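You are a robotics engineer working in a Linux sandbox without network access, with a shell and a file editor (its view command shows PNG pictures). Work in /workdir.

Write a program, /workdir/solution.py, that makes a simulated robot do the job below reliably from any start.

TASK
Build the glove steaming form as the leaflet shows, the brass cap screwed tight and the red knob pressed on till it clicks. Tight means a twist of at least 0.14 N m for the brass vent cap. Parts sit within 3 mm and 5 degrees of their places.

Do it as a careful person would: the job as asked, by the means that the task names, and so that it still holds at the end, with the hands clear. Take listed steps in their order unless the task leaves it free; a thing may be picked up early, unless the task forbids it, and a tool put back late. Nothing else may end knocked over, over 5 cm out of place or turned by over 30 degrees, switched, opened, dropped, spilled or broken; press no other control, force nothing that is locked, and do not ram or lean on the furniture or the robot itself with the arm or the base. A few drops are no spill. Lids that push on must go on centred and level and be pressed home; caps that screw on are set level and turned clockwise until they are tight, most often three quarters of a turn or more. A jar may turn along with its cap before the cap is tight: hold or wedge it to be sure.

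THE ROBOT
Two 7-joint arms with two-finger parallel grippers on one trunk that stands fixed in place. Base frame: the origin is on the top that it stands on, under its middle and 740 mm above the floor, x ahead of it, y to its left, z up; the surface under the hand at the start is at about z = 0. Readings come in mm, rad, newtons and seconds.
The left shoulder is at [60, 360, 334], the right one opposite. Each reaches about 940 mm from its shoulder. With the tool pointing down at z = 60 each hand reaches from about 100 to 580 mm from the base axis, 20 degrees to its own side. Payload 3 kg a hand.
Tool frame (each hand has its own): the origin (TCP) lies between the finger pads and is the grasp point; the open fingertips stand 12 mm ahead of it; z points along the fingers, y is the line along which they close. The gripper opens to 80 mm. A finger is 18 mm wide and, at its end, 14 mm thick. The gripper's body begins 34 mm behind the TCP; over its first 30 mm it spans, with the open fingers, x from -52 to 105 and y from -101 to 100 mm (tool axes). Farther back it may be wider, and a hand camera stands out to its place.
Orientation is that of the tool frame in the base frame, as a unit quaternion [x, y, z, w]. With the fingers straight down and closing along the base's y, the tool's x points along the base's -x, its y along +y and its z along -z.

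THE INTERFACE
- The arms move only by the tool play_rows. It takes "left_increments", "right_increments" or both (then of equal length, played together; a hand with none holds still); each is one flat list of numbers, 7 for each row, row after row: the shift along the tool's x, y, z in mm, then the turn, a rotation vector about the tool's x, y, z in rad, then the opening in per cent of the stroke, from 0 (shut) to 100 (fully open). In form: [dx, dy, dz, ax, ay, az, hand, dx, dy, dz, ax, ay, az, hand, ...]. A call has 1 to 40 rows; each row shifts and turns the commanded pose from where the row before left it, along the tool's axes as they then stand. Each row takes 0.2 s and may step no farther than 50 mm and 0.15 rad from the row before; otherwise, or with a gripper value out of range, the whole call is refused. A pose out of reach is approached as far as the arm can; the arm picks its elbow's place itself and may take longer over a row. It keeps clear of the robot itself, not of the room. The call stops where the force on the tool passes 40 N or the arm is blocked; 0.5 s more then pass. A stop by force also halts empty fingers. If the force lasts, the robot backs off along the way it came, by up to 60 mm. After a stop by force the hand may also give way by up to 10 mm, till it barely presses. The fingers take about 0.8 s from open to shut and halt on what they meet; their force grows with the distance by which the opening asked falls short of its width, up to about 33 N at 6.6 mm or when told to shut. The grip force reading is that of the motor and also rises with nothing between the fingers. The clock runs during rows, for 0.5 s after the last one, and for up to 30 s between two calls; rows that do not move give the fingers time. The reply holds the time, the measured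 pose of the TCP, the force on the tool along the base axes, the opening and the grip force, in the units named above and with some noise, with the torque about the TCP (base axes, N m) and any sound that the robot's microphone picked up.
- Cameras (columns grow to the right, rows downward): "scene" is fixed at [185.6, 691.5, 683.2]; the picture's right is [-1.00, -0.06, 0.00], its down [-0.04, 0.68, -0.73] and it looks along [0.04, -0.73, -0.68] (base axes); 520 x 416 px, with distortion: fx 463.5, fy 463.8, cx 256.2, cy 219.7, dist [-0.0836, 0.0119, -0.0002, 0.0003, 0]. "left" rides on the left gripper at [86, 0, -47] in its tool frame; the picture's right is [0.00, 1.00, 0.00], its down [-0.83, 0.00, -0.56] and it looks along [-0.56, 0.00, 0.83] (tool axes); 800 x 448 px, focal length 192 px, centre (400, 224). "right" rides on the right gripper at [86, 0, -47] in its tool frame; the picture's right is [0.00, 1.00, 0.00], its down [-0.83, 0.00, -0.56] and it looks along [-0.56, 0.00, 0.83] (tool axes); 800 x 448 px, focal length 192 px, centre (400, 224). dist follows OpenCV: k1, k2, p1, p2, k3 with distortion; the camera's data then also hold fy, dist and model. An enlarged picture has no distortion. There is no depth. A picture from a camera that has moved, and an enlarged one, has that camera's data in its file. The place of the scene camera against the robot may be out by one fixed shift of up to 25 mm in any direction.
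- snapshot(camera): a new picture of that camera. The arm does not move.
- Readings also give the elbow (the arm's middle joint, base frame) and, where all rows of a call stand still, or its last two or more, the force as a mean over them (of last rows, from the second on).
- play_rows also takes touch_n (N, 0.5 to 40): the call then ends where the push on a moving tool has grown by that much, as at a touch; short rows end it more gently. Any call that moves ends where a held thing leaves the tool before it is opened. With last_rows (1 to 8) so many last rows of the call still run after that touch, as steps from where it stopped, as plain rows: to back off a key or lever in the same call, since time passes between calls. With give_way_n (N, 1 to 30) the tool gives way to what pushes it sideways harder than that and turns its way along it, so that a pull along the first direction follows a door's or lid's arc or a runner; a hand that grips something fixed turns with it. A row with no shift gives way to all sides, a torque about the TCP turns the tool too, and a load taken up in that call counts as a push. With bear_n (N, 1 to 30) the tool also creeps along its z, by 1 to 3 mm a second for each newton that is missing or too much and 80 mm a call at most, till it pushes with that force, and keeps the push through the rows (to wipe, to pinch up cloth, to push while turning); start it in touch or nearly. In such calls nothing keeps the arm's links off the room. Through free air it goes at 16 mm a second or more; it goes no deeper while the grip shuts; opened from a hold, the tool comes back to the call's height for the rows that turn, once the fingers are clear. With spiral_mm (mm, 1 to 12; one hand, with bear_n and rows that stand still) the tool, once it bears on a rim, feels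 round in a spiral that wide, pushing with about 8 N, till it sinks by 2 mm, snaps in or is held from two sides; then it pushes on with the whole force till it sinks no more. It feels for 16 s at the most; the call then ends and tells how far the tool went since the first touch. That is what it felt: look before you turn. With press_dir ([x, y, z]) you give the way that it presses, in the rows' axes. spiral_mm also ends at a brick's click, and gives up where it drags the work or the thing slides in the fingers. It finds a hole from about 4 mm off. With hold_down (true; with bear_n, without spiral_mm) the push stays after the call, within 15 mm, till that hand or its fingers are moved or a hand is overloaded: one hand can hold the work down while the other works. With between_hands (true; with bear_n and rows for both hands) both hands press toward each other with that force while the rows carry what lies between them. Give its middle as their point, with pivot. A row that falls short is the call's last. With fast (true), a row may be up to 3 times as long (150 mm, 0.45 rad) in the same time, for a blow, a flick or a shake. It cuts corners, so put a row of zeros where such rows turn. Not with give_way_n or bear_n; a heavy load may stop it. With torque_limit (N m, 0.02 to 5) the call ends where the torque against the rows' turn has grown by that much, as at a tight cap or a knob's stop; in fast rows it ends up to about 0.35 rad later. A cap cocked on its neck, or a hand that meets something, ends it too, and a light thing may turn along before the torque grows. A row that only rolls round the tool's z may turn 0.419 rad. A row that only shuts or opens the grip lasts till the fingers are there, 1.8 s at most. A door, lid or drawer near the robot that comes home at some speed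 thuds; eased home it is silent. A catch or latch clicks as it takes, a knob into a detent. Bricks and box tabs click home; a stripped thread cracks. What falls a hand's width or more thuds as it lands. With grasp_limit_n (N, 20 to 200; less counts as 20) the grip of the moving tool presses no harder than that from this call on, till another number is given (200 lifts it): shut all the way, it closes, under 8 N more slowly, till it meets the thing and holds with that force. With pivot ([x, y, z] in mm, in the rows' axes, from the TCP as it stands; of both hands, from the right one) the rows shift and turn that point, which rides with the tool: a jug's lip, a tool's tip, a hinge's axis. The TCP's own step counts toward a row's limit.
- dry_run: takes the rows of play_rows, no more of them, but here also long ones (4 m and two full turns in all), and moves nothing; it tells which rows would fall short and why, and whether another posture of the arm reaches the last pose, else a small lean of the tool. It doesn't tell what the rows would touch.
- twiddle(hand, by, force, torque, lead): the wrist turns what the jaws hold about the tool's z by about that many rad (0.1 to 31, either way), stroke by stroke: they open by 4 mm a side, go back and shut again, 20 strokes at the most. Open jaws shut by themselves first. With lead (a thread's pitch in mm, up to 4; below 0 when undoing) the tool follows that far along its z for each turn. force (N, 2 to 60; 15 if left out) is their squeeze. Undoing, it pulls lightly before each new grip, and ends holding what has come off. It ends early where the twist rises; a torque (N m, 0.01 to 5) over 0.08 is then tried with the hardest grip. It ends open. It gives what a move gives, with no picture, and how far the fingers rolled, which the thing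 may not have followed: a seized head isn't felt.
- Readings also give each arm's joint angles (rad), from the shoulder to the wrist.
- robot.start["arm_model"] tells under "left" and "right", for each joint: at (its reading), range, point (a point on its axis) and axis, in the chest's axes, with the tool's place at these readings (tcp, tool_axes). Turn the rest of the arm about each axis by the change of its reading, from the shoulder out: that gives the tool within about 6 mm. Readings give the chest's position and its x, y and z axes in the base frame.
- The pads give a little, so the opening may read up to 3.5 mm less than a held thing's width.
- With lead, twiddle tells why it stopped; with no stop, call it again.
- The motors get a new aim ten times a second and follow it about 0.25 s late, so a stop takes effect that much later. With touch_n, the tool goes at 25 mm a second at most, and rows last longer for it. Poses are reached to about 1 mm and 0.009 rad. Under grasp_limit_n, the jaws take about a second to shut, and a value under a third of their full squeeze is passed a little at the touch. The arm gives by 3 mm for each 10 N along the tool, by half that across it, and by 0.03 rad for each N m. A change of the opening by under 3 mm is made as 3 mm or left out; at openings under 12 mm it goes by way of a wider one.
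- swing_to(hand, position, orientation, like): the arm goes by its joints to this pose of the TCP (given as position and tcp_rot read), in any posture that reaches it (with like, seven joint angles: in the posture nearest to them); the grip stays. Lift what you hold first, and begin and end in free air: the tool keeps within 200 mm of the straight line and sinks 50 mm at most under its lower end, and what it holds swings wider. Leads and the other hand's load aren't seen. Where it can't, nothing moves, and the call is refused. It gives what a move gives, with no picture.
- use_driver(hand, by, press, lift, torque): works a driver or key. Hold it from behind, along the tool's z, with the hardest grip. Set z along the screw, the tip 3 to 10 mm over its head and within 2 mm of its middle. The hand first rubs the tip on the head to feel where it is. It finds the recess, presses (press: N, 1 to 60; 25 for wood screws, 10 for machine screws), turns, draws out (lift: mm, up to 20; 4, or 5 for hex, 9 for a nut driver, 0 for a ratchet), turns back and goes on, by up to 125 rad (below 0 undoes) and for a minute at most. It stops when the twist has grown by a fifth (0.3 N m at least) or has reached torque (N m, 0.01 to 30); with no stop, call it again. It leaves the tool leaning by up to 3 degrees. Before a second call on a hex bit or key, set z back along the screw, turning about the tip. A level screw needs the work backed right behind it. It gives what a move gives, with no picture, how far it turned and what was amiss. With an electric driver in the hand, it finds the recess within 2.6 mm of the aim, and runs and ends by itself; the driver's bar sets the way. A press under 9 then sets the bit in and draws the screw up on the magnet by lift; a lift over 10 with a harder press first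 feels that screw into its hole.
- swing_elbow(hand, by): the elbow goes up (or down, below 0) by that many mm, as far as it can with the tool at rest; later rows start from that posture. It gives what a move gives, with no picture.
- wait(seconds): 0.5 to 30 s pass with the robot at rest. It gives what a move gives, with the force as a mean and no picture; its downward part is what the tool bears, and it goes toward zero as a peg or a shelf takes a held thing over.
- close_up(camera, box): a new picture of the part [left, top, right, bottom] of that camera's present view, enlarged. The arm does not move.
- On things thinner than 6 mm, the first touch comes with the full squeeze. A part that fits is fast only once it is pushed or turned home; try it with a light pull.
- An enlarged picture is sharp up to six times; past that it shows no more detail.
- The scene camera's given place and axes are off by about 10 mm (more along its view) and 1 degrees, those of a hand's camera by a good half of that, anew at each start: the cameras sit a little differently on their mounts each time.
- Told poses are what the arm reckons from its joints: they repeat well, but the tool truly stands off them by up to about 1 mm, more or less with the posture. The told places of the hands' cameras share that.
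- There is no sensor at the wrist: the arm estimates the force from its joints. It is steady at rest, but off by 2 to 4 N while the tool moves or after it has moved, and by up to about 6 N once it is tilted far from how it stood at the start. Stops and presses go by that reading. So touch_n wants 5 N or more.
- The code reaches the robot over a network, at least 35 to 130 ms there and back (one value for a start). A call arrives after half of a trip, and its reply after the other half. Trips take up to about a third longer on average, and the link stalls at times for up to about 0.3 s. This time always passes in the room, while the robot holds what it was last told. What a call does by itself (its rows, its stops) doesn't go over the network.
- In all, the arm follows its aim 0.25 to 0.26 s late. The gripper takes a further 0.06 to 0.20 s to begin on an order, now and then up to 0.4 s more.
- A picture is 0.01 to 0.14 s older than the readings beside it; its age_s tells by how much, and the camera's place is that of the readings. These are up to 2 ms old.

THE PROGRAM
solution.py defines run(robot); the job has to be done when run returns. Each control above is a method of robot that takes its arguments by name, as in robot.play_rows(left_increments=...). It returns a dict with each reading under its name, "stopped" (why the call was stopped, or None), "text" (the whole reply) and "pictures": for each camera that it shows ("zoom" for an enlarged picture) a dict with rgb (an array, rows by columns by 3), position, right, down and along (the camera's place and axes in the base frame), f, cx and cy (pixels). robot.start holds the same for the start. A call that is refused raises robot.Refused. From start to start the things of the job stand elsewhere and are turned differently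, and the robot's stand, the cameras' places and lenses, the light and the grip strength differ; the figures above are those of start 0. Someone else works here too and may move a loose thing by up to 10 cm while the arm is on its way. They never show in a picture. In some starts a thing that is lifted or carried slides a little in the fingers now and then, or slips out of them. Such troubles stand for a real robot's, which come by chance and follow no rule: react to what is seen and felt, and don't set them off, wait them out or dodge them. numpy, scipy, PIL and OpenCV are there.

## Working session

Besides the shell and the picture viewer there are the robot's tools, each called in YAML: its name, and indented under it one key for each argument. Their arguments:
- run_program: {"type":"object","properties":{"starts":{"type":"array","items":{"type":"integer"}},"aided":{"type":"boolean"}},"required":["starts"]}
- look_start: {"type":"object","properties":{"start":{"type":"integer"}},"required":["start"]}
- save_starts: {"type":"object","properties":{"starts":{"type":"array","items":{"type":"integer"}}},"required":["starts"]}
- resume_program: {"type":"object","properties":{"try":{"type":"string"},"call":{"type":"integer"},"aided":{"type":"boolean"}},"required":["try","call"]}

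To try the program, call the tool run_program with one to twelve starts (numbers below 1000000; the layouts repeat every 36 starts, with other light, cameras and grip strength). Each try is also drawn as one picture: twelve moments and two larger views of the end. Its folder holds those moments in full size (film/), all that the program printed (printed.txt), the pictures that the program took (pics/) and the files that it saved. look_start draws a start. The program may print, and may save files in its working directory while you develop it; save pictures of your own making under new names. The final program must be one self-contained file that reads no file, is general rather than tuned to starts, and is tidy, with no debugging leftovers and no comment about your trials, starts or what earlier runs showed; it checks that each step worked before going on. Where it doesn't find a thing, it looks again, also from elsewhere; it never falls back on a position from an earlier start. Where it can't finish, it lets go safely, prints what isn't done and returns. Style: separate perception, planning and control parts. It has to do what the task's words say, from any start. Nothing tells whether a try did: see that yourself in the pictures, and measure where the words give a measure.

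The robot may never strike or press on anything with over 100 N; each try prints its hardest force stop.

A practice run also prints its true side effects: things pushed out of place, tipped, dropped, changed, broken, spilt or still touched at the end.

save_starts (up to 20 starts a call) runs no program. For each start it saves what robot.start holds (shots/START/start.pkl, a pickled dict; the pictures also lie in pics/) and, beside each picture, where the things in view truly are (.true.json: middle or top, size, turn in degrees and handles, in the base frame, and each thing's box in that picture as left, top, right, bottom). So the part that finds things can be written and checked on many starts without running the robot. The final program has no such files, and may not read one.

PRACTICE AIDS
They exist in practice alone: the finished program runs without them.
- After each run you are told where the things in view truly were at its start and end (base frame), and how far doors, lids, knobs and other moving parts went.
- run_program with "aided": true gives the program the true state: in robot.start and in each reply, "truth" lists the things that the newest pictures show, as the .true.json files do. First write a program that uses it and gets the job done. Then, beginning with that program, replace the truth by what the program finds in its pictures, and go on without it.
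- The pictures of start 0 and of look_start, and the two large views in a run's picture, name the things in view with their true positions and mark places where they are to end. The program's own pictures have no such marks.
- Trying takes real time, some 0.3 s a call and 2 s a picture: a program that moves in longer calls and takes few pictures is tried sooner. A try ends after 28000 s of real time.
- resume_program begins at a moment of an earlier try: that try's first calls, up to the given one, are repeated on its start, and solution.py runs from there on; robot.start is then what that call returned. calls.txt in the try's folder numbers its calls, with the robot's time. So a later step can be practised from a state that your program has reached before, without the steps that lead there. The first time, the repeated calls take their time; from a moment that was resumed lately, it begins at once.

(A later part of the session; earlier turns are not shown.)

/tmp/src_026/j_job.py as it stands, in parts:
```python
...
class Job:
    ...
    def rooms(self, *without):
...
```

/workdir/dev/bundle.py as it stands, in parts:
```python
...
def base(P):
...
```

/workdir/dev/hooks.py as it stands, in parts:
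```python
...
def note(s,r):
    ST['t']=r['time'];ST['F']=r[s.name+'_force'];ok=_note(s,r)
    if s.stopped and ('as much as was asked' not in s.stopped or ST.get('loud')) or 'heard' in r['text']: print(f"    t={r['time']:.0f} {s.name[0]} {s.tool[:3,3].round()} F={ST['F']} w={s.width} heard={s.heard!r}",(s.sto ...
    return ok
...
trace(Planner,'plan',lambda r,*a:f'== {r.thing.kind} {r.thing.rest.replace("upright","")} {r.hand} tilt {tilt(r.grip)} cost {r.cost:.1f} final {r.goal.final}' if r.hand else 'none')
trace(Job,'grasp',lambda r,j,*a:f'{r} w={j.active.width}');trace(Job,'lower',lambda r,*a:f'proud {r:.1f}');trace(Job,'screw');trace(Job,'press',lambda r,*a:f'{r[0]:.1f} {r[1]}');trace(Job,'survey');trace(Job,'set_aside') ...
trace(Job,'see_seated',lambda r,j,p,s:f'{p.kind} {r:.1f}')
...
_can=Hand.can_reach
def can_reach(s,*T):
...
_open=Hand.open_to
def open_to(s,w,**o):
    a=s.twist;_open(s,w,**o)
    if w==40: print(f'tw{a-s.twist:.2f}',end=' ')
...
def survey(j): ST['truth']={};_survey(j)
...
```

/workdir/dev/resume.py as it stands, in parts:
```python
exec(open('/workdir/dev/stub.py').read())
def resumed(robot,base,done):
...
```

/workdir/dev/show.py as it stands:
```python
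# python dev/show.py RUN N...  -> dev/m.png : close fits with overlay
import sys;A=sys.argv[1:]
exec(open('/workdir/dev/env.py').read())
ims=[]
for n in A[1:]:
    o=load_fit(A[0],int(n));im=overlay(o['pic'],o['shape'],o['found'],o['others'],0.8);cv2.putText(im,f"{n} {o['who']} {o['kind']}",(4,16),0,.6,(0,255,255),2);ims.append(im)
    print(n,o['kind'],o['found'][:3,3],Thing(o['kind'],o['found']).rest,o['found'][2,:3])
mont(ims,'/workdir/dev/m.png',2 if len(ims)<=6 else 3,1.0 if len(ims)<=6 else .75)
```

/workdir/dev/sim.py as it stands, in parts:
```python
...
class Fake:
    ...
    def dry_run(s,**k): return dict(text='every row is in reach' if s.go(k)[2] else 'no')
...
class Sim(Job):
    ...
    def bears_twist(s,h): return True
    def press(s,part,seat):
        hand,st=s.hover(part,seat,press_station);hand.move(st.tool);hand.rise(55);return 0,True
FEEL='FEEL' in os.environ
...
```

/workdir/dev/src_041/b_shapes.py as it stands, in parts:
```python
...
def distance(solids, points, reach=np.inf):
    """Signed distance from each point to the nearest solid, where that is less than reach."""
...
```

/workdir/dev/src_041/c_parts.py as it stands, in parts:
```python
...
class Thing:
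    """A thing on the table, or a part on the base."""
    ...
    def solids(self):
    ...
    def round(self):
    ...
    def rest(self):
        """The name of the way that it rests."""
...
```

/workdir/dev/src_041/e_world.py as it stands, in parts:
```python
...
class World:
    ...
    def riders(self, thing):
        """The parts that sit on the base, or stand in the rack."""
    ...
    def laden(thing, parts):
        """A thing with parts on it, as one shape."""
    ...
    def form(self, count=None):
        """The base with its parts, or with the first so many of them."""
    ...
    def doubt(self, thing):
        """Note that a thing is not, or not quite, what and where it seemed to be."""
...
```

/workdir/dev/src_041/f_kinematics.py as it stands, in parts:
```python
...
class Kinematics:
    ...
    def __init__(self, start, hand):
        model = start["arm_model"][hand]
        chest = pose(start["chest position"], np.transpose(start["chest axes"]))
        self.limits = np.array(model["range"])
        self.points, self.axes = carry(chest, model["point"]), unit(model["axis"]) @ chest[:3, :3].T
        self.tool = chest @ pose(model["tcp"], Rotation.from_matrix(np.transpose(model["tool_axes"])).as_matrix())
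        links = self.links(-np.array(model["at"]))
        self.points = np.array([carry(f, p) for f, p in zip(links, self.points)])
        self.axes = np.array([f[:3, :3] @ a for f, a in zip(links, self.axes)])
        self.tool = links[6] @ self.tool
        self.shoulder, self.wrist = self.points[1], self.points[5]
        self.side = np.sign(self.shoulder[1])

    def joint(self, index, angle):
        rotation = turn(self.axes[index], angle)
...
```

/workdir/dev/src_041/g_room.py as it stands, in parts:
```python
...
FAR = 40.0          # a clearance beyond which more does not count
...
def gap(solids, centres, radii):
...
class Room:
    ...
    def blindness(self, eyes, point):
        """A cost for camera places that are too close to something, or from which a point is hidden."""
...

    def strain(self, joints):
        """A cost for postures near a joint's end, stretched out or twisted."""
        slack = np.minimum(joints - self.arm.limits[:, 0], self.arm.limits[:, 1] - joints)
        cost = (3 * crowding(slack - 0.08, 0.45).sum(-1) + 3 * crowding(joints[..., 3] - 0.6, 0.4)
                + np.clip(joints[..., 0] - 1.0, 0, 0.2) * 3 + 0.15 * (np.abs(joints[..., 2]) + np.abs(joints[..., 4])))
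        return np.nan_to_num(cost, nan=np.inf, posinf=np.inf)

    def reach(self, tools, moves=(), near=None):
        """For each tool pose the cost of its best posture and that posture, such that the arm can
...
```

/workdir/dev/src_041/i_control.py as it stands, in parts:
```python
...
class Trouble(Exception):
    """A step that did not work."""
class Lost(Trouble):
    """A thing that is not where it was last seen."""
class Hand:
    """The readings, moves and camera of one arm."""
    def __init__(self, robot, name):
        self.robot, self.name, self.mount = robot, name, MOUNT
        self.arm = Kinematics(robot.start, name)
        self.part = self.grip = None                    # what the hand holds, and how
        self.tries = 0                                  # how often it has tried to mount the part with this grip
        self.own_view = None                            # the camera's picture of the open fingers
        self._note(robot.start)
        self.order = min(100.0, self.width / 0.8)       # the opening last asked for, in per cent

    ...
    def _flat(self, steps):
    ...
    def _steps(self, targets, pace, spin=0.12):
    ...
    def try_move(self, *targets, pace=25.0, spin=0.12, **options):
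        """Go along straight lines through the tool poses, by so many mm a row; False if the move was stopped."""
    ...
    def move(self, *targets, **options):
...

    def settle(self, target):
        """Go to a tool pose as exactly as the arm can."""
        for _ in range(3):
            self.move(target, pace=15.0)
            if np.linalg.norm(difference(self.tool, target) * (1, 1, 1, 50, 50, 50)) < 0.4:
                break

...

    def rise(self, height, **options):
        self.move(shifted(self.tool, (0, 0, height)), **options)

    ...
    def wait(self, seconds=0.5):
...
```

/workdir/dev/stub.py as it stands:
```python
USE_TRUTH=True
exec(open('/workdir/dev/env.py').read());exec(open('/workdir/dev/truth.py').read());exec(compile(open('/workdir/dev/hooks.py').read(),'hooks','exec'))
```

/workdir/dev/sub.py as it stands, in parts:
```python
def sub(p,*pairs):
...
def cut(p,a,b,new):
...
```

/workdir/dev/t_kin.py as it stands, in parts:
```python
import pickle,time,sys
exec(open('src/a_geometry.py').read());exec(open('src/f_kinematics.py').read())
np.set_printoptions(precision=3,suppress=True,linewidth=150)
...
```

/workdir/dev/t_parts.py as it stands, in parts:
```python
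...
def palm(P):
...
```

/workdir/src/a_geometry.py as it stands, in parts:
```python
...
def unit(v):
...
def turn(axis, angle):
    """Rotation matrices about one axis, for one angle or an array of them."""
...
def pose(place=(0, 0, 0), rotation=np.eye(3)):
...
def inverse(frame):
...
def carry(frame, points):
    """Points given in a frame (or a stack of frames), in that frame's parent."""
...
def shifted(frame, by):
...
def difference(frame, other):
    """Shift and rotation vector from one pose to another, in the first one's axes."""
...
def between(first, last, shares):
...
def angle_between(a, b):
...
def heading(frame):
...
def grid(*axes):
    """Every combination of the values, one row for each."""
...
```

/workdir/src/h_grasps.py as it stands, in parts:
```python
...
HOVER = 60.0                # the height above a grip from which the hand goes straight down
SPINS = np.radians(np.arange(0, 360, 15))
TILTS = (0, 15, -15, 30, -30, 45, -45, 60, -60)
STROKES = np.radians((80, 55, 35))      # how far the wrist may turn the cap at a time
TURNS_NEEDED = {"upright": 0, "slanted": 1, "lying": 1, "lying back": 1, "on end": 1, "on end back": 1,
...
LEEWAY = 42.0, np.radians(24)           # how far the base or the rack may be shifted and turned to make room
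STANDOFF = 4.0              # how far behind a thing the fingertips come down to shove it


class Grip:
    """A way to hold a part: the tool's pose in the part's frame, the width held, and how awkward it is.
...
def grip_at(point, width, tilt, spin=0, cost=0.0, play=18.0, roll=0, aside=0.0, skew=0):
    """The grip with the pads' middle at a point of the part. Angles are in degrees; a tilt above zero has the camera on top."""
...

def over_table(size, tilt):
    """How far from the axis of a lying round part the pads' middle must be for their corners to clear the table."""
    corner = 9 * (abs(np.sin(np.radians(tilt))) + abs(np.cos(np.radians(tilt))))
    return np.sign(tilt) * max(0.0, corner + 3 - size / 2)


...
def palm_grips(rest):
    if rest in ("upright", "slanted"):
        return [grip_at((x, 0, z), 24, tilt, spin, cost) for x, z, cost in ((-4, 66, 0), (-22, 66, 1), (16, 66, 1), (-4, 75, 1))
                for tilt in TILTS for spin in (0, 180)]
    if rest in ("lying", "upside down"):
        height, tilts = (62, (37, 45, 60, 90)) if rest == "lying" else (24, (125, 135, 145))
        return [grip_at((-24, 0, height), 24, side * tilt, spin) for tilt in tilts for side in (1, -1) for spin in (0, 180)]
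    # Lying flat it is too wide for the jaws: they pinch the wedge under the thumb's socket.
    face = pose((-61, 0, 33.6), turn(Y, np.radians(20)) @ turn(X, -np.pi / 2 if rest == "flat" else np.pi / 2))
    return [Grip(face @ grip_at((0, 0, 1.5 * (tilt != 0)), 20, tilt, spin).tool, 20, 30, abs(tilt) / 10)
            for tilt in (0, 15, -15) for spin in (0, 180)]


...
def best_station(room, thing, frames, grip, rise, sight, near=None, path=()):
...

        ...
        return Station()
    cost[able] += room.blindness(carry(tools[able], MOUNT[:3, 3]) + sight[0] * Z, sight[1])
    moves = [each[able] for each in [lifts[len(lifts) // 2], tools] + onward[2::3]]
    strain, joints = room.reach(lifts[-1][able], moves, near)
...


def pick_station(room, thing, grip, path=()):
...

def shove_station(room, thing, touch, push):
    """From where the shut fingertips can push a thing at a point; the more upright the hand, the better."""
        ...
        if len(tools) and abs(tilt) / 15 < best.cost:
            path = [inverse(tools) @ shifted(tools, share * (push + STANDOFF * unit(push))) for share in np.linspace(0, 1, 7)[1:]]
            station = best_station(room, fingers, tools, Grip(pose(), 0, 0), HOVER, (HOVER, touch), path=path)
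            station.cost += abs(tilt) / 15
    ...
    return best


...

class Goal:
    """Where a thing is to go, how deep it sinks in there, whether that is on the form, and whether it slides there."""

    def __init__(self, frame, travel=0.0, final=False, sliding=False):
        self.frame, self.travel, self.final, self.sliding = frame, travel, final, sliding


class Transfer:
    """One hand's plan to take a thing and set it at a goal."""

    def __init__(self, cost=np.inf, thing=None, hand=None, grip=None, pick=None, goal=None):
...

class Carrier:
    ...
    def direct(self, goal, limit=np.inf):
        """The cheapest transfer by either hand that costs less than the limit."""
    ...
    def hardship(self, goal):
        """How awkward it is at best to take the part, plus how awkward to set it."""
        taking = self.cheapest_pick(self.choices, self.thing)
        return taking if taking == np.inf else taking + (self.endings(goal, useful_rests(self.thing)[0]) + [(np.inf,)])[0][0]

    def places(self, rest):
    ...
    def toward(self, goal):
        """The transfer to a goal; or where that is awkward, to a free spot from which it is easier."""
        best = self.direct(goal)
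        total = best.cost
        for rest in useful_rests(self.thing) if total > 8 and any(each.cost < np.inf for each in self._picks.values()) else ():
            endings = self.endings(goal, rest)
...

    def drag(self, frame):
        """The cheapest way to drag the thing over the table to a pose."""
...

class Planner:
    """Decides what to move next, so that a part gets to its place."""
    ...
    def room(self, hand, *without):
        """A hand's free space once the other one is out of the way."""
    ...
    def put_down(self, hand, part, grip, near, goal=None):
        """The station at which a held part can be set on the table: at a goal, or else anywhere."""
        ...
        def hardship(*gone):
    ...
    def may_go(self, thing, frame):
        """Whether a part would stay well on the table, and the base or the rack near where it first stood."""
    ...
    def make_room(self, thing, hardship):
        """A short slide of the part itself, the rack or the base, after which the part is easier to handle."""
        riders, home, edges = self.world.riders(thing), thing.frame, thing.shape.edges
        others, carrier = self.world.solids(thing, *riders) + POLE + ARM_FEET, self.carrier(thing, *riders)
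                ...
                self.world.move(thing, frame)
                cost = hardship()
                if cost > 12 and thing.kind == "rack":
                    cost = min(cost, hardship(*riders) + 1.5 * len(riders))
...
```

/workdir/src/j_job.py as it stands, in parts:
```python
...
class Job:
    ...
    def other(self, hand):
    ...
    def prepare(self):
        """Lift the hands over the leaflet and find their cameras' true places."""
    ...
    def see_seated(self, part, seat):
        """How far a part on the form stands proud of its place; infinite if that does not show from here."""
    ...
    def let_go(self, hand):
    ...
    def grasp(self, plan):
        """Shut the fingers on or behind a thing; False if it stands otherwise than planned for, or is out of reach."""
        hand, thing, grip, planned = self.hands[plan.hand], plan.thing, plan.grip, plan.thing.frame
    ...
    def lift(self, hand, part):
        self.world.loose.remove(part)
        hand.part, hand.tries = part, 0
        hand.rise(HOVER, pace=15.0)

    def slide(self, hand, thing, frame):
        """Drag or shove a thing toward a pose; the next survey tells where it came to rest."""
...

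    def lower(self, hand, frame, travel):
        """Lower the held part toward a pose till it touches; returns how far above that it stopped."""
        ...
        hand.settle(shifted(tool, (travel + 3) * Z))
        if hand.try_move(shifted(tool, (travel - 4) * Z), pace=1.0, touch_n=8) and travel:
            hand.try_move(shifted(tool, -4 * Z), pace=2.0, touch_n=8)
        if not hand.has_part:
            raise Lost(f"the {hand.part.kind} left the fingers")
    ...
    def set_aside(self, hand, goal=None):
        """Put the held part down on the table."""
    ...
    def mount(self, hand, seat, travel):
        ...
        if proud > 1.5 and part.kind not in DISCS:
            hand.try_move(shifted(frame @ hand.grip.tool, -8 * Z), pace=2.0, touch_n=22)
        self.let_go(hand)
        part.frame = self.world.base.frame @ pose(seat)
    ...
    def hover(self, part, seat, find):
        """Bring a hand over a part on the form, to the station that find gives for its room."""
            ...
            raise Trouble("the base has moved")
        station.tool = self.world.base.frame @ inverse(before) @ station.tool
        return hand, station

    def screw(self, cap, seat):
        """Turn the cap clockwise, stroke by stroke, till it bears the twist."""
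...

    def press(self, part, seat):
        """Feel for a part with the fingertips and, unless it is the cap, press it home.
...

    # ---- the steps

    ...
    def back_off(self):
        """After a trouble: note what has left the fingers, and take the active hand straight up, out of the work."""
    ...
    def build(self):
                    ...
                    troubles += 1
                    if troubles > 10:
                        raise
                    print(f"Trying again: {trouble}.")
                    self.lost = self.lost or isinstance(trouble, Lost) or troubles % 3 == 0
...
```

```bash
cd /workdir; cat dev/sub.py; grep -n "refused\|sliding\|\.heard\|can_reach\|\.drag\|slides()\|shoves(" dev/*.py src/*.py | grep -v solution_037 | cut -c1-170
```

```text
def sub(p,*pairs):
    p='/workdir/'+p;s=open(p).read()
    for a,b in zip(pairs[::2],pairs[1::2]):
        assert s.count(a)==1,(p,a,s.count(a));s=s.replace(a,b)
    open(p,'w').write(s)
def cut(p,a,b,new):
    p='/workdir/'+p;s=open(p).read();i=s.index(a);j=s.index(b,i) if b else len(s);open(p,'w').write(s[:i]+new+s[j:])
dev/hooks.py:7:    if s.stopped and ('as much as was asked' not in s.stopped or ST.get('loud')) or 'heard' in r['text']: print(f"    t={r['time']:.0f} {s.name[0]} {s.tool
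dev/hooks.py:57:_can=Hand.can_reach
dev/hooks.py:58:def can_reach(s,*T):
dev/hooks.py:62:Hand.can_reach=can_reach
dev/whyshove.py:8:    for touch,push,frame in shoves(c.thing):
src/h_grasps.py:204:def shoves(thing):
src/h_grasps.py:259:    def __init__(self, frame, travel=0.0, final=False, sliding=False):
src/h_grasps.py:260:        self.frame, self.travel, self.final, self.sliding = frame, travel, final, sliding
src/h_grasps.py:351:        best, goal, way = Transfer(), Goal(frame, sliding=True), between(self.thing.frame, frame, np.linspace(0, 1, 7)[1:])
src/h_grasps.py:364:        goal = Goal(shifted(self.thing.frame, push + STANDOFF * unit(push)), sliding=True)
src/h_grasps.py:370:            return [(frame, partial(self.shove, touch, push)) for touch, push, frame in shoves(self.thing)]
src/h_grasps.py:373:        return [(frame, partial(self.drag, frame)) for frame in frames]
src/h_grasps.py:464:        for frame, planning in sorted(carrier.slides(), key=lambda slide: -clearances(slide[0])[-1]):
src/i_control.py:35:        self.stopped, self.heard = reply.get("stopped"), str(reply.get("heard", ""))
src/i_control.py:114:    def can_reach(self, *targets):
src/j_job.py:150:        if not hand.can_reach(shifted(tool, HOVER * Z), tool):
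src/j_job.py:230:        if not hand.can_reach(frame @ hand.grip.tool):
src/j_job.py:301:        heard = hand.heard
src/j_job.py:305:            heard = hand.heard
src/j_job.py:332:        if plan.goal.sliding:
```

```bash
cd /workdir; cat dev/simdrop.py; sed -n '/^class World/,$p' src/e_world.py
```

```text
# offline: one part lies fallen in a random way; can the planner mount it?  python dev/simdrop.py SEED...
import sys;ARGS=sys.argv[1:];__name__='x'
exec(open('/workdir/dev/sim.py').read())
WT={'cap':{'upright':1,'upside down':2,'lying':1},'knob':{'upright':1,'upside down':2,'lying':.5},'cuff':{'upright':.5,'lying':2,'lying back':2,'upside down':.5,'on end':.3,'on end back':.3},
    'palm':{'flat':2,'flat back':2,'slanted':1.5,'lying':.5,'upright':.5}}
def setup(seed):
    R=np.random.default_rng(seed);n=int(R.integers(36));k=int(R.choice([0,1,2,2,3,3,4,5,6,8]));kind=STEPS[k][0]
    job=Sim(Fake(n));job.truth=layout(n);job.prepare();job.survey(False);w=job.world
    for kk,seat,_ in STEPS[:k]:
        t=[t for t in w.loose if t.kind==kk][0];w.loose.remove(t);t.frame=w.base.frame@pose(seat);w.mounted.append(t)
    job.done=k;part=[t for t in w.loose if t.kind==kind][0];W=WT.get(kind,{'lying':1});rest=str(R.choice(list(W),p=np.array(list(W.values()))/sum(W.values())))
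    S=w.solids(part)+POLE+ARM_FEET;home=part.middle*(1,1,0);mode=R.choice(3,p=(.55,.3,.15))
    for tr in range(3000):
        if tr==1500: mode=1
        c=[home+np.r_[R.normal(0,35,2),0],home+R.uniform(0,1)*(w.base.frame[:3,3]-home)+np.r_[R.normal(0,50,2),0],carry(w.base.frame,(R.uniform(-85,85),R.uniform(-65,65),24))][mode]
        part.frame=pose(c,turn(Z,R.uniform(0,7)))@RESTS[kind][rest]
        pts=np.vstack([part.shape.at(part.frame).rims(1e4*a)[0] for a in(X,Y)]);pts=np.vstack([pts,(pts+part.middle)/2,part.middle[None]]);pts=pts[pts[:,2]>c[2]+1.5]
        if distance(S,pts,20).min()>.5 and -20<c[0]<600 and min(distance(part.solids,carry(w.base.frame,[(*STEM,36),(*STUD,36),(-14,50,36),(15,50,36)])))>5: break
    w.fallen.add(kind);return job,n,k,part,f"{kind[:6]} {rest} {'plate' if mode==2 else ''} {part.middle[:2].round()}"
def trial(seed):
    job,n,k,part,tag=setup(seed);out=io.StringIO();t=time.time();res='LOOP'
    with contextlib.redirect_stdout(out):
        for _ in range(24):
            try: job.advance()
            except Stuck as e: res='STUCK';break
            except Trouble as e: print('!'+str(e)[:40]);job.back_off()
            if len(job.world.mounted)>k: res='ok';break
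    L=out.getvalue().split('\n')
    if res!='ok' or VERB or len(L)>6: print(seed,f'L{n}',tag,res,f'{time.time()-t:.0f}s',' '.join(L)[:150],flush=True)
    else: print(seed,'ok',flush=True)
    return job
if ARGS and ARGS[0]!='lib':
    for a in ARGS:
        if a!='-v': trial(int(a))
class World:
    """The loose things, the parts that sit on the base, and whatever else is in the way."""

    def __init__(self):
        self.loose, self.mounted, self.clutter, self.base, self.spots = [], [], UNSEEN, None, None
        self.fallen = set()         # the kinds of part that may rest in any way, and on the base's plate too
        self.doubted = []           # things that a close look did not bear out
        self.strange = None         # the clutter that was there before any part was touched

    def solids(self, *without):
        things = self.loose + self.mounted + ([self.base] if self.base else [])
        return self.clutter + [part for thing in things if thing not in without for part in thing.solids]

    def riders(self, thing):
        """The parts that sit on the base, or stand in the rack."""
        if thing is self.base:
            return self.mounted
        return [part for part in self.loose if part.kind in DIGITS and distance(thing.solids, part.frame[None, :3, 3] + Z)[0] < 0
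                and thing.kind == "rack"]

    @staticmethod
    def laden(thing, parts):
        """A thing with parts on it, as one shape."""
        return sum((part.shape.at(inverse(thing.frame) @ part.frame) for part in parts), thing.shape)

    def form(self, count=None):
        """The base with its parts, or with the first so many of them."""
        return self.laden(self.base, self.mounted[:count]) if self.base else SHAPES["base"]

    def move(self, thing, frame):
        """Note a thing's new pose; it takes its riders along."""
        for part in self.riders(thing):
            part.frame = frame @ inverse(thing.frame) @ part.frame
        thing.frame = frame

    def doubt(self, thing):
        """Note that a thing is not, or not quite, what and where it seemed to be."""
        self.fallen.add(thing.kind)
        self.doubted.append(Thing(thing.kind, thing.frame))

    def update(self, views, wanted):
        """Find the base, the rack, the leaflet and the wanted parts; returns which of the first three are missing."""
        pictures = [picture for _, *pictures in views for picture in pictures]
        if len(wanted) == len(STEPS):       # only the full table has landmarks enough to check the cameras by
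            adjust_cameras(Survey(pictures).landmarks(), views)
        survey, self.loose, missing = Survey(pictures), [], []
        for stance in STANCES[:3]:
            shape = self.form() if stance.kind == "base" else None
            share, thing = survey.best(stance, shape)
            if share < 0.8 * CLEAR:
                missing.append(stance.kind)
            elif shape:
                self.base = self.base or thing
                self.move(self.base, thing.frame)
            else:
                self.loose.append(thing)
        self.clutter = POLE + ARM_FEET
        self._add_parts(survey, list(wanted))
        self.clutter, self.spots = UNSEEN if "leaflet" in missing else FAR_SIDE + survey.clutter(self.solids()), survey.spots()
        if self.strange is None and not missing:
            self.strange = self.clutter
        return missing

    def _add_parts(self, survey, wanted):
        """Take the clearest of all parts that seem to be there, as long as they are wanted and have room."""
        racks, others = [thing for thing in self.loose if thing.kind == "rack"], self.solids()
        guesses = [(stance, guess) for stance in STANCES if stance.kind in wanted for guess in survey.guesses(stance, 6)]
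        guesses += [(Stance(kind, length - size / 2, rest=pose((0, 0, RACK_HEIGHT - PEG))), rack.frame @ pose((x, 0, 0)))
                    for rack in racks for x in RACK_HOLES for kind, (size, length) in DIGITS.items() if kind in wanted]
        found = [survey.check(stance, guess, others) for stance, guess in guesses
                 if self._has_room(Thing(stance.kind, guess @ stance.rest))]
        self._take([(share, thing) for share, thing in found
                    if thing.kind not in self.fallen or thing.kind in DIGITS and share > 1.4 * CLEAR], wanted, CLEAR)
        lost = self.fallen.intersection(wanted) if self.base and self.strange else ()
        for kind in lost:
            supports = self.base.solids[:1] + [part for rack in racks for part in rack.solids]
            found += survey.hunt(kind, supports, self.solids(self.base, *racks) + self.base.solids[1:] + self.strange)
        self._take([(share, thing) for share, thing in found if thing.kind in lost], wanted, 0.8 * CLEAR)

    def _take(self, found, wanted, least):
        """Add the things that show clearly enough, the clearest first, and strike them from the wanted ones."""
        found = [(share - 0.15 * sum(apart(thing.frame, other.frame) < 12 for other in self.doubted), thing) for share, thing in found]
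        for share, thing in sorted(found, key=lambda pair: -pair[0]):
            if share > least and thing.kind in wanted and (
                    self._has_room(thing) or thing.kind in self.fallen and thing.gap(self.solids()) > -4):
                wanted.remove(thing.kind)
                self.loose.append(thing)

    def _has_room(self, thing):
        """Whether a thing would stand neither in nor on another one, save in the rack."""
        core = carry(thing.frame, thing.shape.edges[::4, :3] * (0.5, 0.5, 1))
        in_rack = thing.upright and thing.frame[2, 3] > 1
        core = core[core[:, 2] > RACK_HEIGHT + 4] if in_rack else np.vstack([core, core * (1, 1, 0) + Z])
        return distance(self.solids(), core, 5.0).min() > 0
```

```bash
cd /workdir; cp -r src dev/src_044; cat > /tmp/e.py <<'E'
import sys;sys.path.insert(0,'/workdir/dev')
from sub import *
sub('src/f_kinematics.py','''        self.side = np.sign(self.shoulder[1])
''','''        self.side = np.sign(self.shoulder[1])
        self.refused = []           # tool poses that the robot would not take this arm to
''')
sub('src/g_room.py','''    def strain(self, joints):''','''    def doubt(self, tools):
        """A cost for tool poses like those that the robot has refused."""
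        cost = np.zeros(len(tools))
        for tool in self.arm.refused:
            off = np.linalg.norm(tools[:, :3, 3] - tool[:3, 3], axis=1) / 90 + np.linalg.norm(tools[:, :3, :3] - tool[:3, :3], axis=(1, 2))
            cost += 16 * np.clip(1.2 - off, 0, 1)
        return cost

    def strain(self, joints):''')
H='src/h_grasps.py'
sub(H,'''STANDOFF = 4.0              # how far behind a thing the fingertips come down to shove it
''','''STANDOFF = 4.0              # how far behind a thing the fingertips come down to shove it
WEAK = 14.0                 # the cost of lifting a part by a grip that hardly holds it
''','''def over_table(size, tilt):
    """How far from the axis of a lying round part the pads' middle must be for their corners to clear the table."""
    corner = 9 * (abs(np.sin(np.radians(tilt))) + abs(np.cos(np.radians(tilt))))
    return np.sign(tilt) * max(0.0, corner + 3 - size / 2)
''','''def pad_reach(tilt):
    """How far the corners of a tilted pad stand out from its middle, downward and sideways."""
    return 9 * (abs(np.sin(np.radians(tilt))) + abs(np.cos(np.radians(tilt))))


def over_table(size, tilt):
    """How far from the axis of a lying round part the pads' middle must be for their corners to clear the table."""
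    return np.sign(tilt) * max(0.0, pad_reach(tilt) + 3 - size / 2)
''','''    return [Grip(face @ grip_at((0, 0, 1.5 * (tilt != 0)), 20, tilt, spin).tool, 20, 30, abs(tilt) / 10)
            for tilt in (0, 15, -15) for spin in (0, 180)]
''','''    return [Grip(face @ grip_at((9 - pad_reach(tilt), 0, pad_reach(tilt) - 9), 20, tilt, spin).tool, 20, 29, WEAK + abs(tilt) / 20)
            for tilt, spin in ((0, 0), (-18, 0), (0, 180), (20, 180), (40, 180))]
''','''    cost[able] += room.blindness(carry(tools[able], MOUNT[:3, 3]) + sight[0] * Z, sight[1])
''','''    cost[able] += room.blindness(carry(tools[able], MOUNT[:3, 3]) + sight[0] * Z, sight[1]) + room.doubt(tools[able])
''')
cut(H,'def shoves(thing):','def shove_station','''def tipping(palm):
    """The poses through which a palm that lies on a face rolls over its far edge, till it stands on that side."""
    down = -np.sign(palm.frame[2, 1])
    edge = pose((39, 10.8 * down, 0))
    return palm.frame @ edge @ pose(rotation=turn(Z, down * np.linspace(0, np.pi / 2, 10))) @ inverse(edge)


def laid_flat(palm):
    """The pose in which a leaning palm comes to lie on the table once it is off its prop."""
    normal = palm.frame[:3, 1] * np.sign(palm.frame[2, 1])
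    frame = pose(palm.middle, turn(unit(np.cross(normal, Z)), angle_between(normal, Z))) @ pose(-palm.middle) @ palm.frame
    return shifted(frame, -Thing(palm.kind, frame).gap([]) * Z)


def free_way(room, shape, frames):
    """How far from everything a thing ends that slides through these poses; None if it runs into something."""
    points = carry(frames, shape.edges[:, :3]) + 2 * Z
    gaps = (distance(room.solids[1:] + ARM_FEET, points, 2 * FAR) - shape.edges[:, 6]).min(1)
    return gaps[-1] if gaps.min() > min(gaps[0] - 1.5, 6) else None


def shoves(thing):
    """Pushes that slide a thing: the point pushed at, the push, and the poses through which that should take it."""
    middle = np.r_[thing.middle[:2], max(0.0, thing.gap([])) + 8]
    ways = grid(SPINS[::2], [0], (45, 90)) if thing.kind in RESTS else grid(heading(thing.frame) + SPINS[::6], (0, -66, 66, -85, 85), (40, 52))
    for way, aside, length in ways:
        axes = pose(middle, turn(Z, way))
        path = carry(axes, grid(np.arange(-130, 1), [aside], [0]))
        gaps = distance(thing.solids, path)
        touch, push = path[np.argmax(gaps < max(gaps.min(), 0) + 1)], length * axes[:3, 0]
        end = pose(touch + push, turn(Z, -aside * length / (aside ** 2 + 110 ** 2))) @ pose(-touch) @ thing.frame
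        frames = between(thing.frame, end, SHARES)
        if (thing.kind, thing.rest) == ("palm", "leaning"):
            frames[-1] = laid_flat(Thing(thing.kind, end))
        if gaps.min() < 0 or not aside:
            yield touch, push, frames


''')
sub(H,'''STROKES = np''','''SHARES = np.linspace(0, 1, 7)           # the points at which a slide is checked
STROKES = np''','''for share in np.linspace(0, 1, 7)[1:]]
            station''','''for share in SHARES[1:]]
            station''')
cut(H,'class Goal:','class Transfer','''class Goal:
    """Where a thing is to go, how deep it sinks in there, and whether that is on the form.

    For a thing that gets there without being lifted, way holds the poses that it passes, in its own frame."""

    def __init__(self, frame, travel=0.0, final=False, way=None):
        self.frame, self.travel, self.final, self.way = frame, travel, final, way


''')
sub(H,'''        """How awkward it is at best to take the part, plus how awkward to set it."""
''','''        """How awkward it is at best to take the part, plus how awkward to set it."""
        if "flat" in self.thing.rest:
            return self.tip_up().cost + 4
''','''        best = self.direct(goal)
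        total = best.cost
''','''        if "flat" in self.thing.rest:
            return self.tip_up()
        best = self.direct(goal)
        total = best.cost
''')
cut(H,'    def drag(self, frame):','class Planner','''    def lead(self, frames):
        """The cheapest way to grip the thing and lead it through these poses without lifting it."""
        best, goal = Transfer(), Goal(frames[-1], way=inverse(self.thing.frame) @ frames[1:])
        for cost, hand, grip in self.choices:
            if cost + self.pick(hand, grip).cost < best.cost:
                pick = pick_station(self.rooms[hand], self.thing, grip, inverse(grip.tool) @ goal.way @ grip.tool)
                best = min(best, Transfer(cost + pick.cost, self.thing, hand, grip, pick, goal), key=lambda plan: plan.cost)
        return best

    def tip_up(self):
        """The transfer that stands a flat palm on its side, where there is room for that."""
        frames = tipping(self.thing)
        plan = Transfer() if free_way(self.rooms[HANDS[0]], self.thing.shape, frames) is None else self.lead(frames)
        plan.cost -= WEAK
        return plan

    def shove(self, touch, push):
        """The cheapest way to push the thing at a point."""
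        stations = {hand: shove_station(room, self.thing, touch, push) for hand, room in self.rooms.items()}
        hand, station = min(stations.items(), key=lambda pair: pair[1].cost)
        if station.cost == np.inf:
            return Transfer()
        home, end = inverse(self.thing.frame), shifted(self.thing.frame, push + STANDOFF * unit(push))
        return Transfer(station.cost, self.thing, hand, Grip(home @ station.tool, 0, 0), station, Goal(end, way=[home @ end]))

    def slides(self):
        """The poses of each slide that the thing might make, with the call that plans it: the rack is dragged, all else shoved."""
        if self.thing.kind != "rack":
            return [(frames, partial(self.shove, touch, push)) for touch, push, frames in shoves(self.thing)]
        ends = [shifted(self.thing.frame, LEEWAY[0] * turn(Z, way) @ X) @ pose(rotation=turn(Z, LEEWAY[1] * spin))
                for way in SPINS[::3] for spin in (0, -1, 1)]
        return [(frames, partial(self.lead, frames)) for frames in (between(self.thing.frame, end, SHARES) for end in ends)]


''')
cut(H,'        riders, home, edges = self.world.riders','                cost = hardship()\n','''        riders, home, best = self.world.riders(thing), thing.frame, Transfer()
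        carrier = self.carrier(thing, *riders)
        carrier.thing = Thing(thing.kind, home, self.world.laden(thing, riders))
        slides = [(free_way(carrier.rooms[HANDS[0]], thing.shape, frames), frames[-1], planning)
                  for frames, planning in carrier.slides() if self.may_go(thing, frames[-1])]
        for _, frame, planning in sorted((slide for slide in slides if slide[0] is not None), key=lambda slide: -slide[0]):
            slide = planning() if best.cost > 9 else Transfer()
            if slide.hand:
                self.world.move(thing, frame)
''')
C='src/i_control.py'
sub(C,'''        self.own_view = None                            # the camera's picture of the open fingers
''','''        self.own_view = None                            # the camera's picture of the open fingers
        self.clicked = False                            # whether a click was heard during one of its moves
''','''        self.stopped, self.heard = reply.get("stopped"), str(reply.get("heard", ""))
        return not self.stopped
''','''        self.stopped = reply.get("stopped") or ""
        self.clicked = self.clicked or any(sound in str(reply.get("heard")) for sound in ("snap", "click"))
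        if "blocked" in self.stopped:
            self.arm.refused.append(self.tool)
        return not self.stopped
''')
cut(C,'    def settle(self, target):','    def rise(','''    def touches(self, target, force, pace):
        """Go toward a tool pose, feeling the way; True if something stopped the hand with that force."""
        free = self.try_move(target, pace=pace, touch_n=force)
        if "blocked" in self.stopped:
            raise Trouble(f"the {self.name} arm is blocked")
        return not free

    def shun(self, target):
        self.arm.refused.append(target)
        raise Trouble(f"the {self.name} arm does not get to where it is wanted")

    def check_reach(self, *targets):
        if "every row is in reach" not in self.robot.dry_run(**self._flat(self._steps(targets, 20.0)))["text"]:
            self.shun(targets[-1])

    def settle(self, target):
        """Go to a tool pose as exactly as the arm can."""
        for _ in range(3):
            self.move(target, pace=15.0)
            error = np.linalg.norm(difference(self.tool, target) * (1, 1, 1, 50, 50, 50))
            if error < 0.4:
                break
        if error > 3:
            self.shun(target)

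    def ease(self, target, pace=5.0):
        """Go down to a tool pose, feeling for anything in the way; False if something is."""
        if self.touches(shifted(target, Z), 10, pace):
            return False
        self.settle(target)
        return True

''')
cut(C,'    def can_reach(','    def open_to(','')
J='src/j_job.py'
sub(J,'''False if it stands otherwise than planned for, or is out of reach."""''','''False if it stands otherwise than planned for."""''',
'''        if not hand.can_reach(shifted(tool, HOVER * Z), tool):
            return False
''','''        hand.check_reach(shifted(tool, HOVER * Z), tool)
''','''        hand.part, hand.tries = part, 0
''','''        hand.part, hand.tries = part, 0
        hand.clicked = self.other(hand).clicked = False
''','''        if hand.try_move(shifted(tool, (travel - 4) * Z), pace=1.0, touch_n=8) and travel:
            hand.try_move(shifted(tool, -4 * Z), pace=2.0, touch_n=8)
''','''        if not hand.touches(shifted(tool, (travel - 4) * Z), 8, 1.0) and travel:
            hand.touches(shifted(tool, -4 * Z), 8, 2.0)
''','''        if not hand.can_reach(frame @ hand.grip.tool):
            raise Lost(f"the {hand.name} arm does not reach the {part.kind}'s place from this side")
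''','''        hand.check_reach(frame @ hand.grip.tool)
''','''            hand.try_move(shifted(frame @ hand.grip.tool, -8 * Z), pace=2.0, touch_n=22)
''','''            hand.touches(shifted(frame @ hand.grip.tool, -8 * Z), 22, 2.0)
''','''        station.tool = self.world.base.frame @ inverse(before) @ station.tool
''','''        station.tool = self.world.base.frame @ inverse(before) @ station.tool
        hand.check_reach(shifted(station.tool, 25 * Z), station.tool)
''','''        if plan.goal.sliding:
            self.slide(self.active, plan.thing, plan.goal.frame)
''','''        if plan.goal.way is not None:
            self.slide(self.active, plan.thing, plan.goal.way)
''','if troubles > 10:','if troubles > 20:')
cut(J,'    def slide(self','    def lower(','''    def slide(self, hand, thing, way):
        """Drag, tip or shove a thing along its way; the next survey tells where it came to rest."""
        start, self.lost = hand.tool, True
        self.world.fallen.add(thing.kind)
        free = hand.try_move(*thing.frame @ way @ hand.grip.tool, pace=2.0, spin=0.03, touch_n=38 if thing is self.world.base else 18)
        self.world.move(thing, hand.held)
        if hand.grip.width == 0:
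            hand.move(shifted(hand.tool, 5 * unit(start[:3, 3] - hand.tool[:3, 3])), pace=3.0)
        self.let_go(hand)
        hand.rise(HOVER)
        if not free:
            raise Lost(f"the {thing.kind} did not go the whole way")

''')
cut(J,'    def press(self','    # ---- the steps','''    def press(self, part, seat, forces=()):
        """Feel for a part with the fingertips and press on it with each force, till it clicks; returns how far it stands proud."""
        hand, station = self.hover(part, seat, press_station)
        hand.open_to(station.opening)
        hand.move(shifted(station.tool, 20 * Z))
        if not hand.touches(shifted(station.tool, -5 * Z), 7, 1.5):
            self.world.mounted.remove(part)
            self.world.fallen.add(part.kind)
            raise Lost(f"the {part.kind} is not on the form")
        for force in forces:
            if not self.clicked:
                hand.rise(2)
                hand.touches(shifted(station.tool, -14 * Z), force, 0.7)
        proud = hand.tool[2, 3] - station.tool[2, 3]
        hand.try_move(shifted(station.tool, (station.rise + 10) * Z))
        return proud

    @property
    def clicked(self):
        """Whether a click was heard since the last part was taken up."""
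        return any(hand.clicked for hand in self.hands.values())

    def fasten(self, part, seat):
        """Screw or press a part home as it needs, and check by sight, touch or sound that it is."""
        if part.kind == "knob":
            home = self.press(part, seat, (31, 37)) < (3 if self.clicked else 1)
        elif part.kind == "cap":
            if self.see_seated(part, seat) == np.inf:
                self.press(part, seat)
            self.screw(part, seat)
            home = self.see_seated(part, seat) < 2 or self.press(part, seat) < 2
        else:
            home = self.see_seated(part, seat) < 2 or self.press(part, seat, [31]) < 2
        if not home:
            raise Trouble(f"the {part.kind} is not home")

''')
sub('dev/hooks.py','''heard={s.heard!r}"''','''heard={r.get('heard')!r}"''',"lambda r,*a:f'{r[0]:.1f} {r[1]}'","lambda r,j,*a:f'{r:.1f} {j.clicked}'")
cut('dev/hooks.py','_can=Hand.can_reach','_open=','''_can=Hand.check_reach
def check_reach(s,*T):
    try: _can(s,*T)
    except Trouble: print('    noreach',T[-1][:3,3],T[-1][:3,0],s.joints,s.robot.dry_run(**s._flat(s._steps(T,20.)))['text'][:200]);raise
Hand.check_reach=check_reach
''')
sub('dev/sim.py','''    def press(s,part,seat):
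        hand,st=s.hover(part,seat,press_station);hand.move(st.tool);hand.rise(55);return 0,True''','''    def press(s,part,seat,f=()):
        hand,st=s.hover(part,seat,press_station);hand.move(st.tool);hand.rise(55);return 0''')
E
python /tmp/e.py; sed -i 's/for touch,push,frame in shoves(c.thing):/for touch,push,frames in shoves(c.thing):\n        frame=frames[-1]/' dev/whyshove.py; export OMP_NUM_THREADS=1 OPENBLAS_NUM_THREADS=1
cat > /tmp/t.py <<'E'
import sys;sys.argv=['x','lib'];exec(open('/workdir/dev/simdrop.py').read())
for r in('flat','flat back'):
    t=Thing('palm',pose((300,0,0),turn(Z,.4))@RESTS['palm'][r]);F=tipping(t);print([Thing('palm',f).rest for f in F[[0,-1]]],[round(Thing('palm',f).gap([]),1) for f in F])
S=[]
for s in range(160):
    R=np.random.default_rng(s);n=int(R.integers(36));k=int(R.choice([0,1,2,2,3,3,4,5,6,8]))
    if k==3: S.append(s)
print(*S)
E
python /tmp/t.py
```

```text
['flat', 'lying'] [np.float64(-0.0), np.float64(0.0), np.float64(0.0), np.float64(0.0), np.float64(0.0), np.float64(0.0), np.float64(0.0), np.float64(0.0), np.float64(0.0), np.float64(0.0)]
['flat back', 'lying'] [np.float64(-0.0), np.float64(0.0), np.float64(0.0), np.float64(0.0), np.float64(0.0), np.float64(0.0), np.float64(0.0), np.float64(0.0), np.float64(0.0), np.float64(0.0)]
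1 6 16 19 26 33 38 39 45 59 63 67 68 69 73 78 81 87 89 95 99 109 130 135 138 139 143 151 154
```

```bash
cd /workdir; export OMP_NUM_THREADS=1 OPENBLAS_NUM_THREADS=1
(timeout 560 python dev/simdrop.py -v 1 6 16 19 26 33 38 39 45 59 63 67 68 69 > /tmp/a.txt 2>&1 &  timeout 560 python dev/simdrop.py -v 73 78 81 87 89 95 99 109 130 135 138 139 143 151 154 > /tmp/b.txt 2>&1; wait); cat /tmp/a.txt /tmp/b.txt
```

```text
1 L17 palm upright  [264.  74.] ok 59s bas>l-52:10 pal>r0:1 pall60:5 
6 L16 palm flat back  [261. 249.] STUCK 100s pal>l-90:21 
16 L19 palm flat back  [344. 267.] ok 42s pal>r90:11 pal>l84:5 pal>l60:6 palr0:1 
19 L21 palm upright  [317. 339.] ok 2s palr-15:3 
26 L31 palm flat  [289. 230.] ok 28s pal>r90:3 pal>r-90:11 palr37:2 
33 L31 palm flat back plate [423.  32.] ok 8s pal>l-83:16 palr37:3 
38 L8 palm flat  [302.  86.] ok 11s lon>l-52:4 pal>l90:3 palr-45:4 
39 L35 palm flat back  [365. 198.] ok 35s bas>r0:10 pal>r-83:3 pal>r-60:5 palr37:2 
45 L33 palm flat back  [289. 288.] ok 67s pal>r90:16 palr37:3 
59 L28 palm slanted  [440. -10.] ok 1s palr0:2 
63 L16 palm upright  [287. 261.] ok 1s palr0:1 
67 L28 palm flat  [429.  60.] ok 42s pal>l-83:15 pal>r-37:3 palr0:1 
68 L17 palm lying  [247. -88.] ok 63s bas>l-52:18 bas>r-15:20 pal>l-90:8 pal>l45:3 palr60:8 
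69 L1 palm flat back plate [217. 159.] STUCK 16s 
73 L29 palm flat  [374. 131.] ok 22s pal>r-90:11 pal>l-77:4 palr60:6 
78 L26 palm lying  [170. 227.] ok 1s pall37:3 
81 L2 palm flat plate [297. 333.] ok 30s pal>l90:19 pall45:3 
87 L22 palm slanted  [209. 172.] ok 1s palr0:2 
89 L30 palm slanted  [177. 183.] ok 0s palr0:2 
95 L16 palm lying  [282. 197.] ok 1s pall37:7 
99 L34 palm flat back  [301. 283.] ok 99s pal>r90:18 pal>r-90:10 pal>r90:9 palr37:2 
109 L19 palm slanted  [292. 183.] ok 1s palr-15:2 
130 L26 palm flat  [228. 202.] ok 98s pal>r90:16 pal>r90:15 pall37:3 
135 L17 palm flat plate [ 197. -240.] ok 72s pal>l-83:16 bas>l-52:12 pall-60:6 
138 L23 palm slanted  [376.  66.] ok 0s pall0:0 
139 L15 palm flat back  [302. 119.] ok 2s pal>r-77:4 pall60:6 
143 L33 palm upright  [333. 313.] ok 1s palr0:2 
151 L26 palm flat back  [220. 158.] ok 83s pal>r90:16 pal>r90:14 pall37:3 
154 L10 palm slanted  [ 55. 206.] ok 1s palr30:5 
```

```bash
cd /workdir; cat > dev/p_tip.py <<'E'
exec(open('/workdir/dev/stub.py').read())
def _run(robot):
    n=int(os.getcwd().split('start')[-1]);R=np.random.default_rng(n)
    job=Job(robot);job.prepare();job.survey();w=job.world;P=job.planner
    kind,seat,travel=STEPS[3];palm=lambda:[t for t in w.loose if t.kind=='palm'][0]
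    _slide=job.slide
    def slide(h,t,way):
        _play=h.play
        def play(steps,**o):
            for k in range(0,len(steps),20):
                ok=_play(steps[k:k+20],**o);print('     ',h.tool[:3,3].round(),ST['F'],h.width)
                if not ok: return False
            return True
        h.play=play
        try: _slide(h,t,way)
        finally: h.play=_play
    job.slide=slide
    for rep in range(2):
      for it in range(8):
        try:
            if job.lost: job.survey()
            part=palm();print('PALM',part.rest,part.middle.round())
            plan=P.plan(part,seat,travel)
            if not job.grasp(plan): continue
            h=job.active
            if plan.goal.way is not None: job.slide(h,plan.thing,plan.goal.way);P.tried.clear();continue
            h.wait();f0=np.array(ST['F']);job.lift(h,plan.thing);h.wait();print('WEIGHT',np.array(ST['F'])-f0);P.tried.clear()
            if not plan.goal.final: job.set_aside(h,plan.goal);continue
            if rep: job.set_aside(h);return
            st=P.put_down(h.name,part,h.grip,h.joints);job.travel(h,st.joints)
            F=st.part@pose(14*Z,turn(X,R.choice((-.6,.6))));h.move(shifted(F@h.grip.tool,25*Z),F@h.grip.tool,pace=6.)
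            h.part=h.grip=None;h.open_to(80);h.rise(100,pace=8.);w.fallen.add('palm');job.lost=True;break
        except Trouble as e: print('Trying again:',e);job.lost=True;job.back_off()
E
grep -n "^import\|^from" src/a_geometry.py; grep -n "os\b" dev/env.py | head -2; cp dev/p_tip.py solution.py; python -c "
exec(open('/workdir/solution.py').read())"
```

```text
1:from functools import partial
3:import cv2
4:import numpy as np
5:from scipy.sparse.csgraph import dijkstra
6:from scipy.spatial.transform import Rotation
1:import sys,glob,pickle,time,os
17:    Picture.__init__(p,dict(right=X,down=Y,along=Z,f=d['focal'],cx=d['centre'][0]+.5,cy=d['centre'][1]+.5,rgb=rgb),np.zeros(3),np.eye(4));p.tool,p.frame=d['tool'],d['frame']
```

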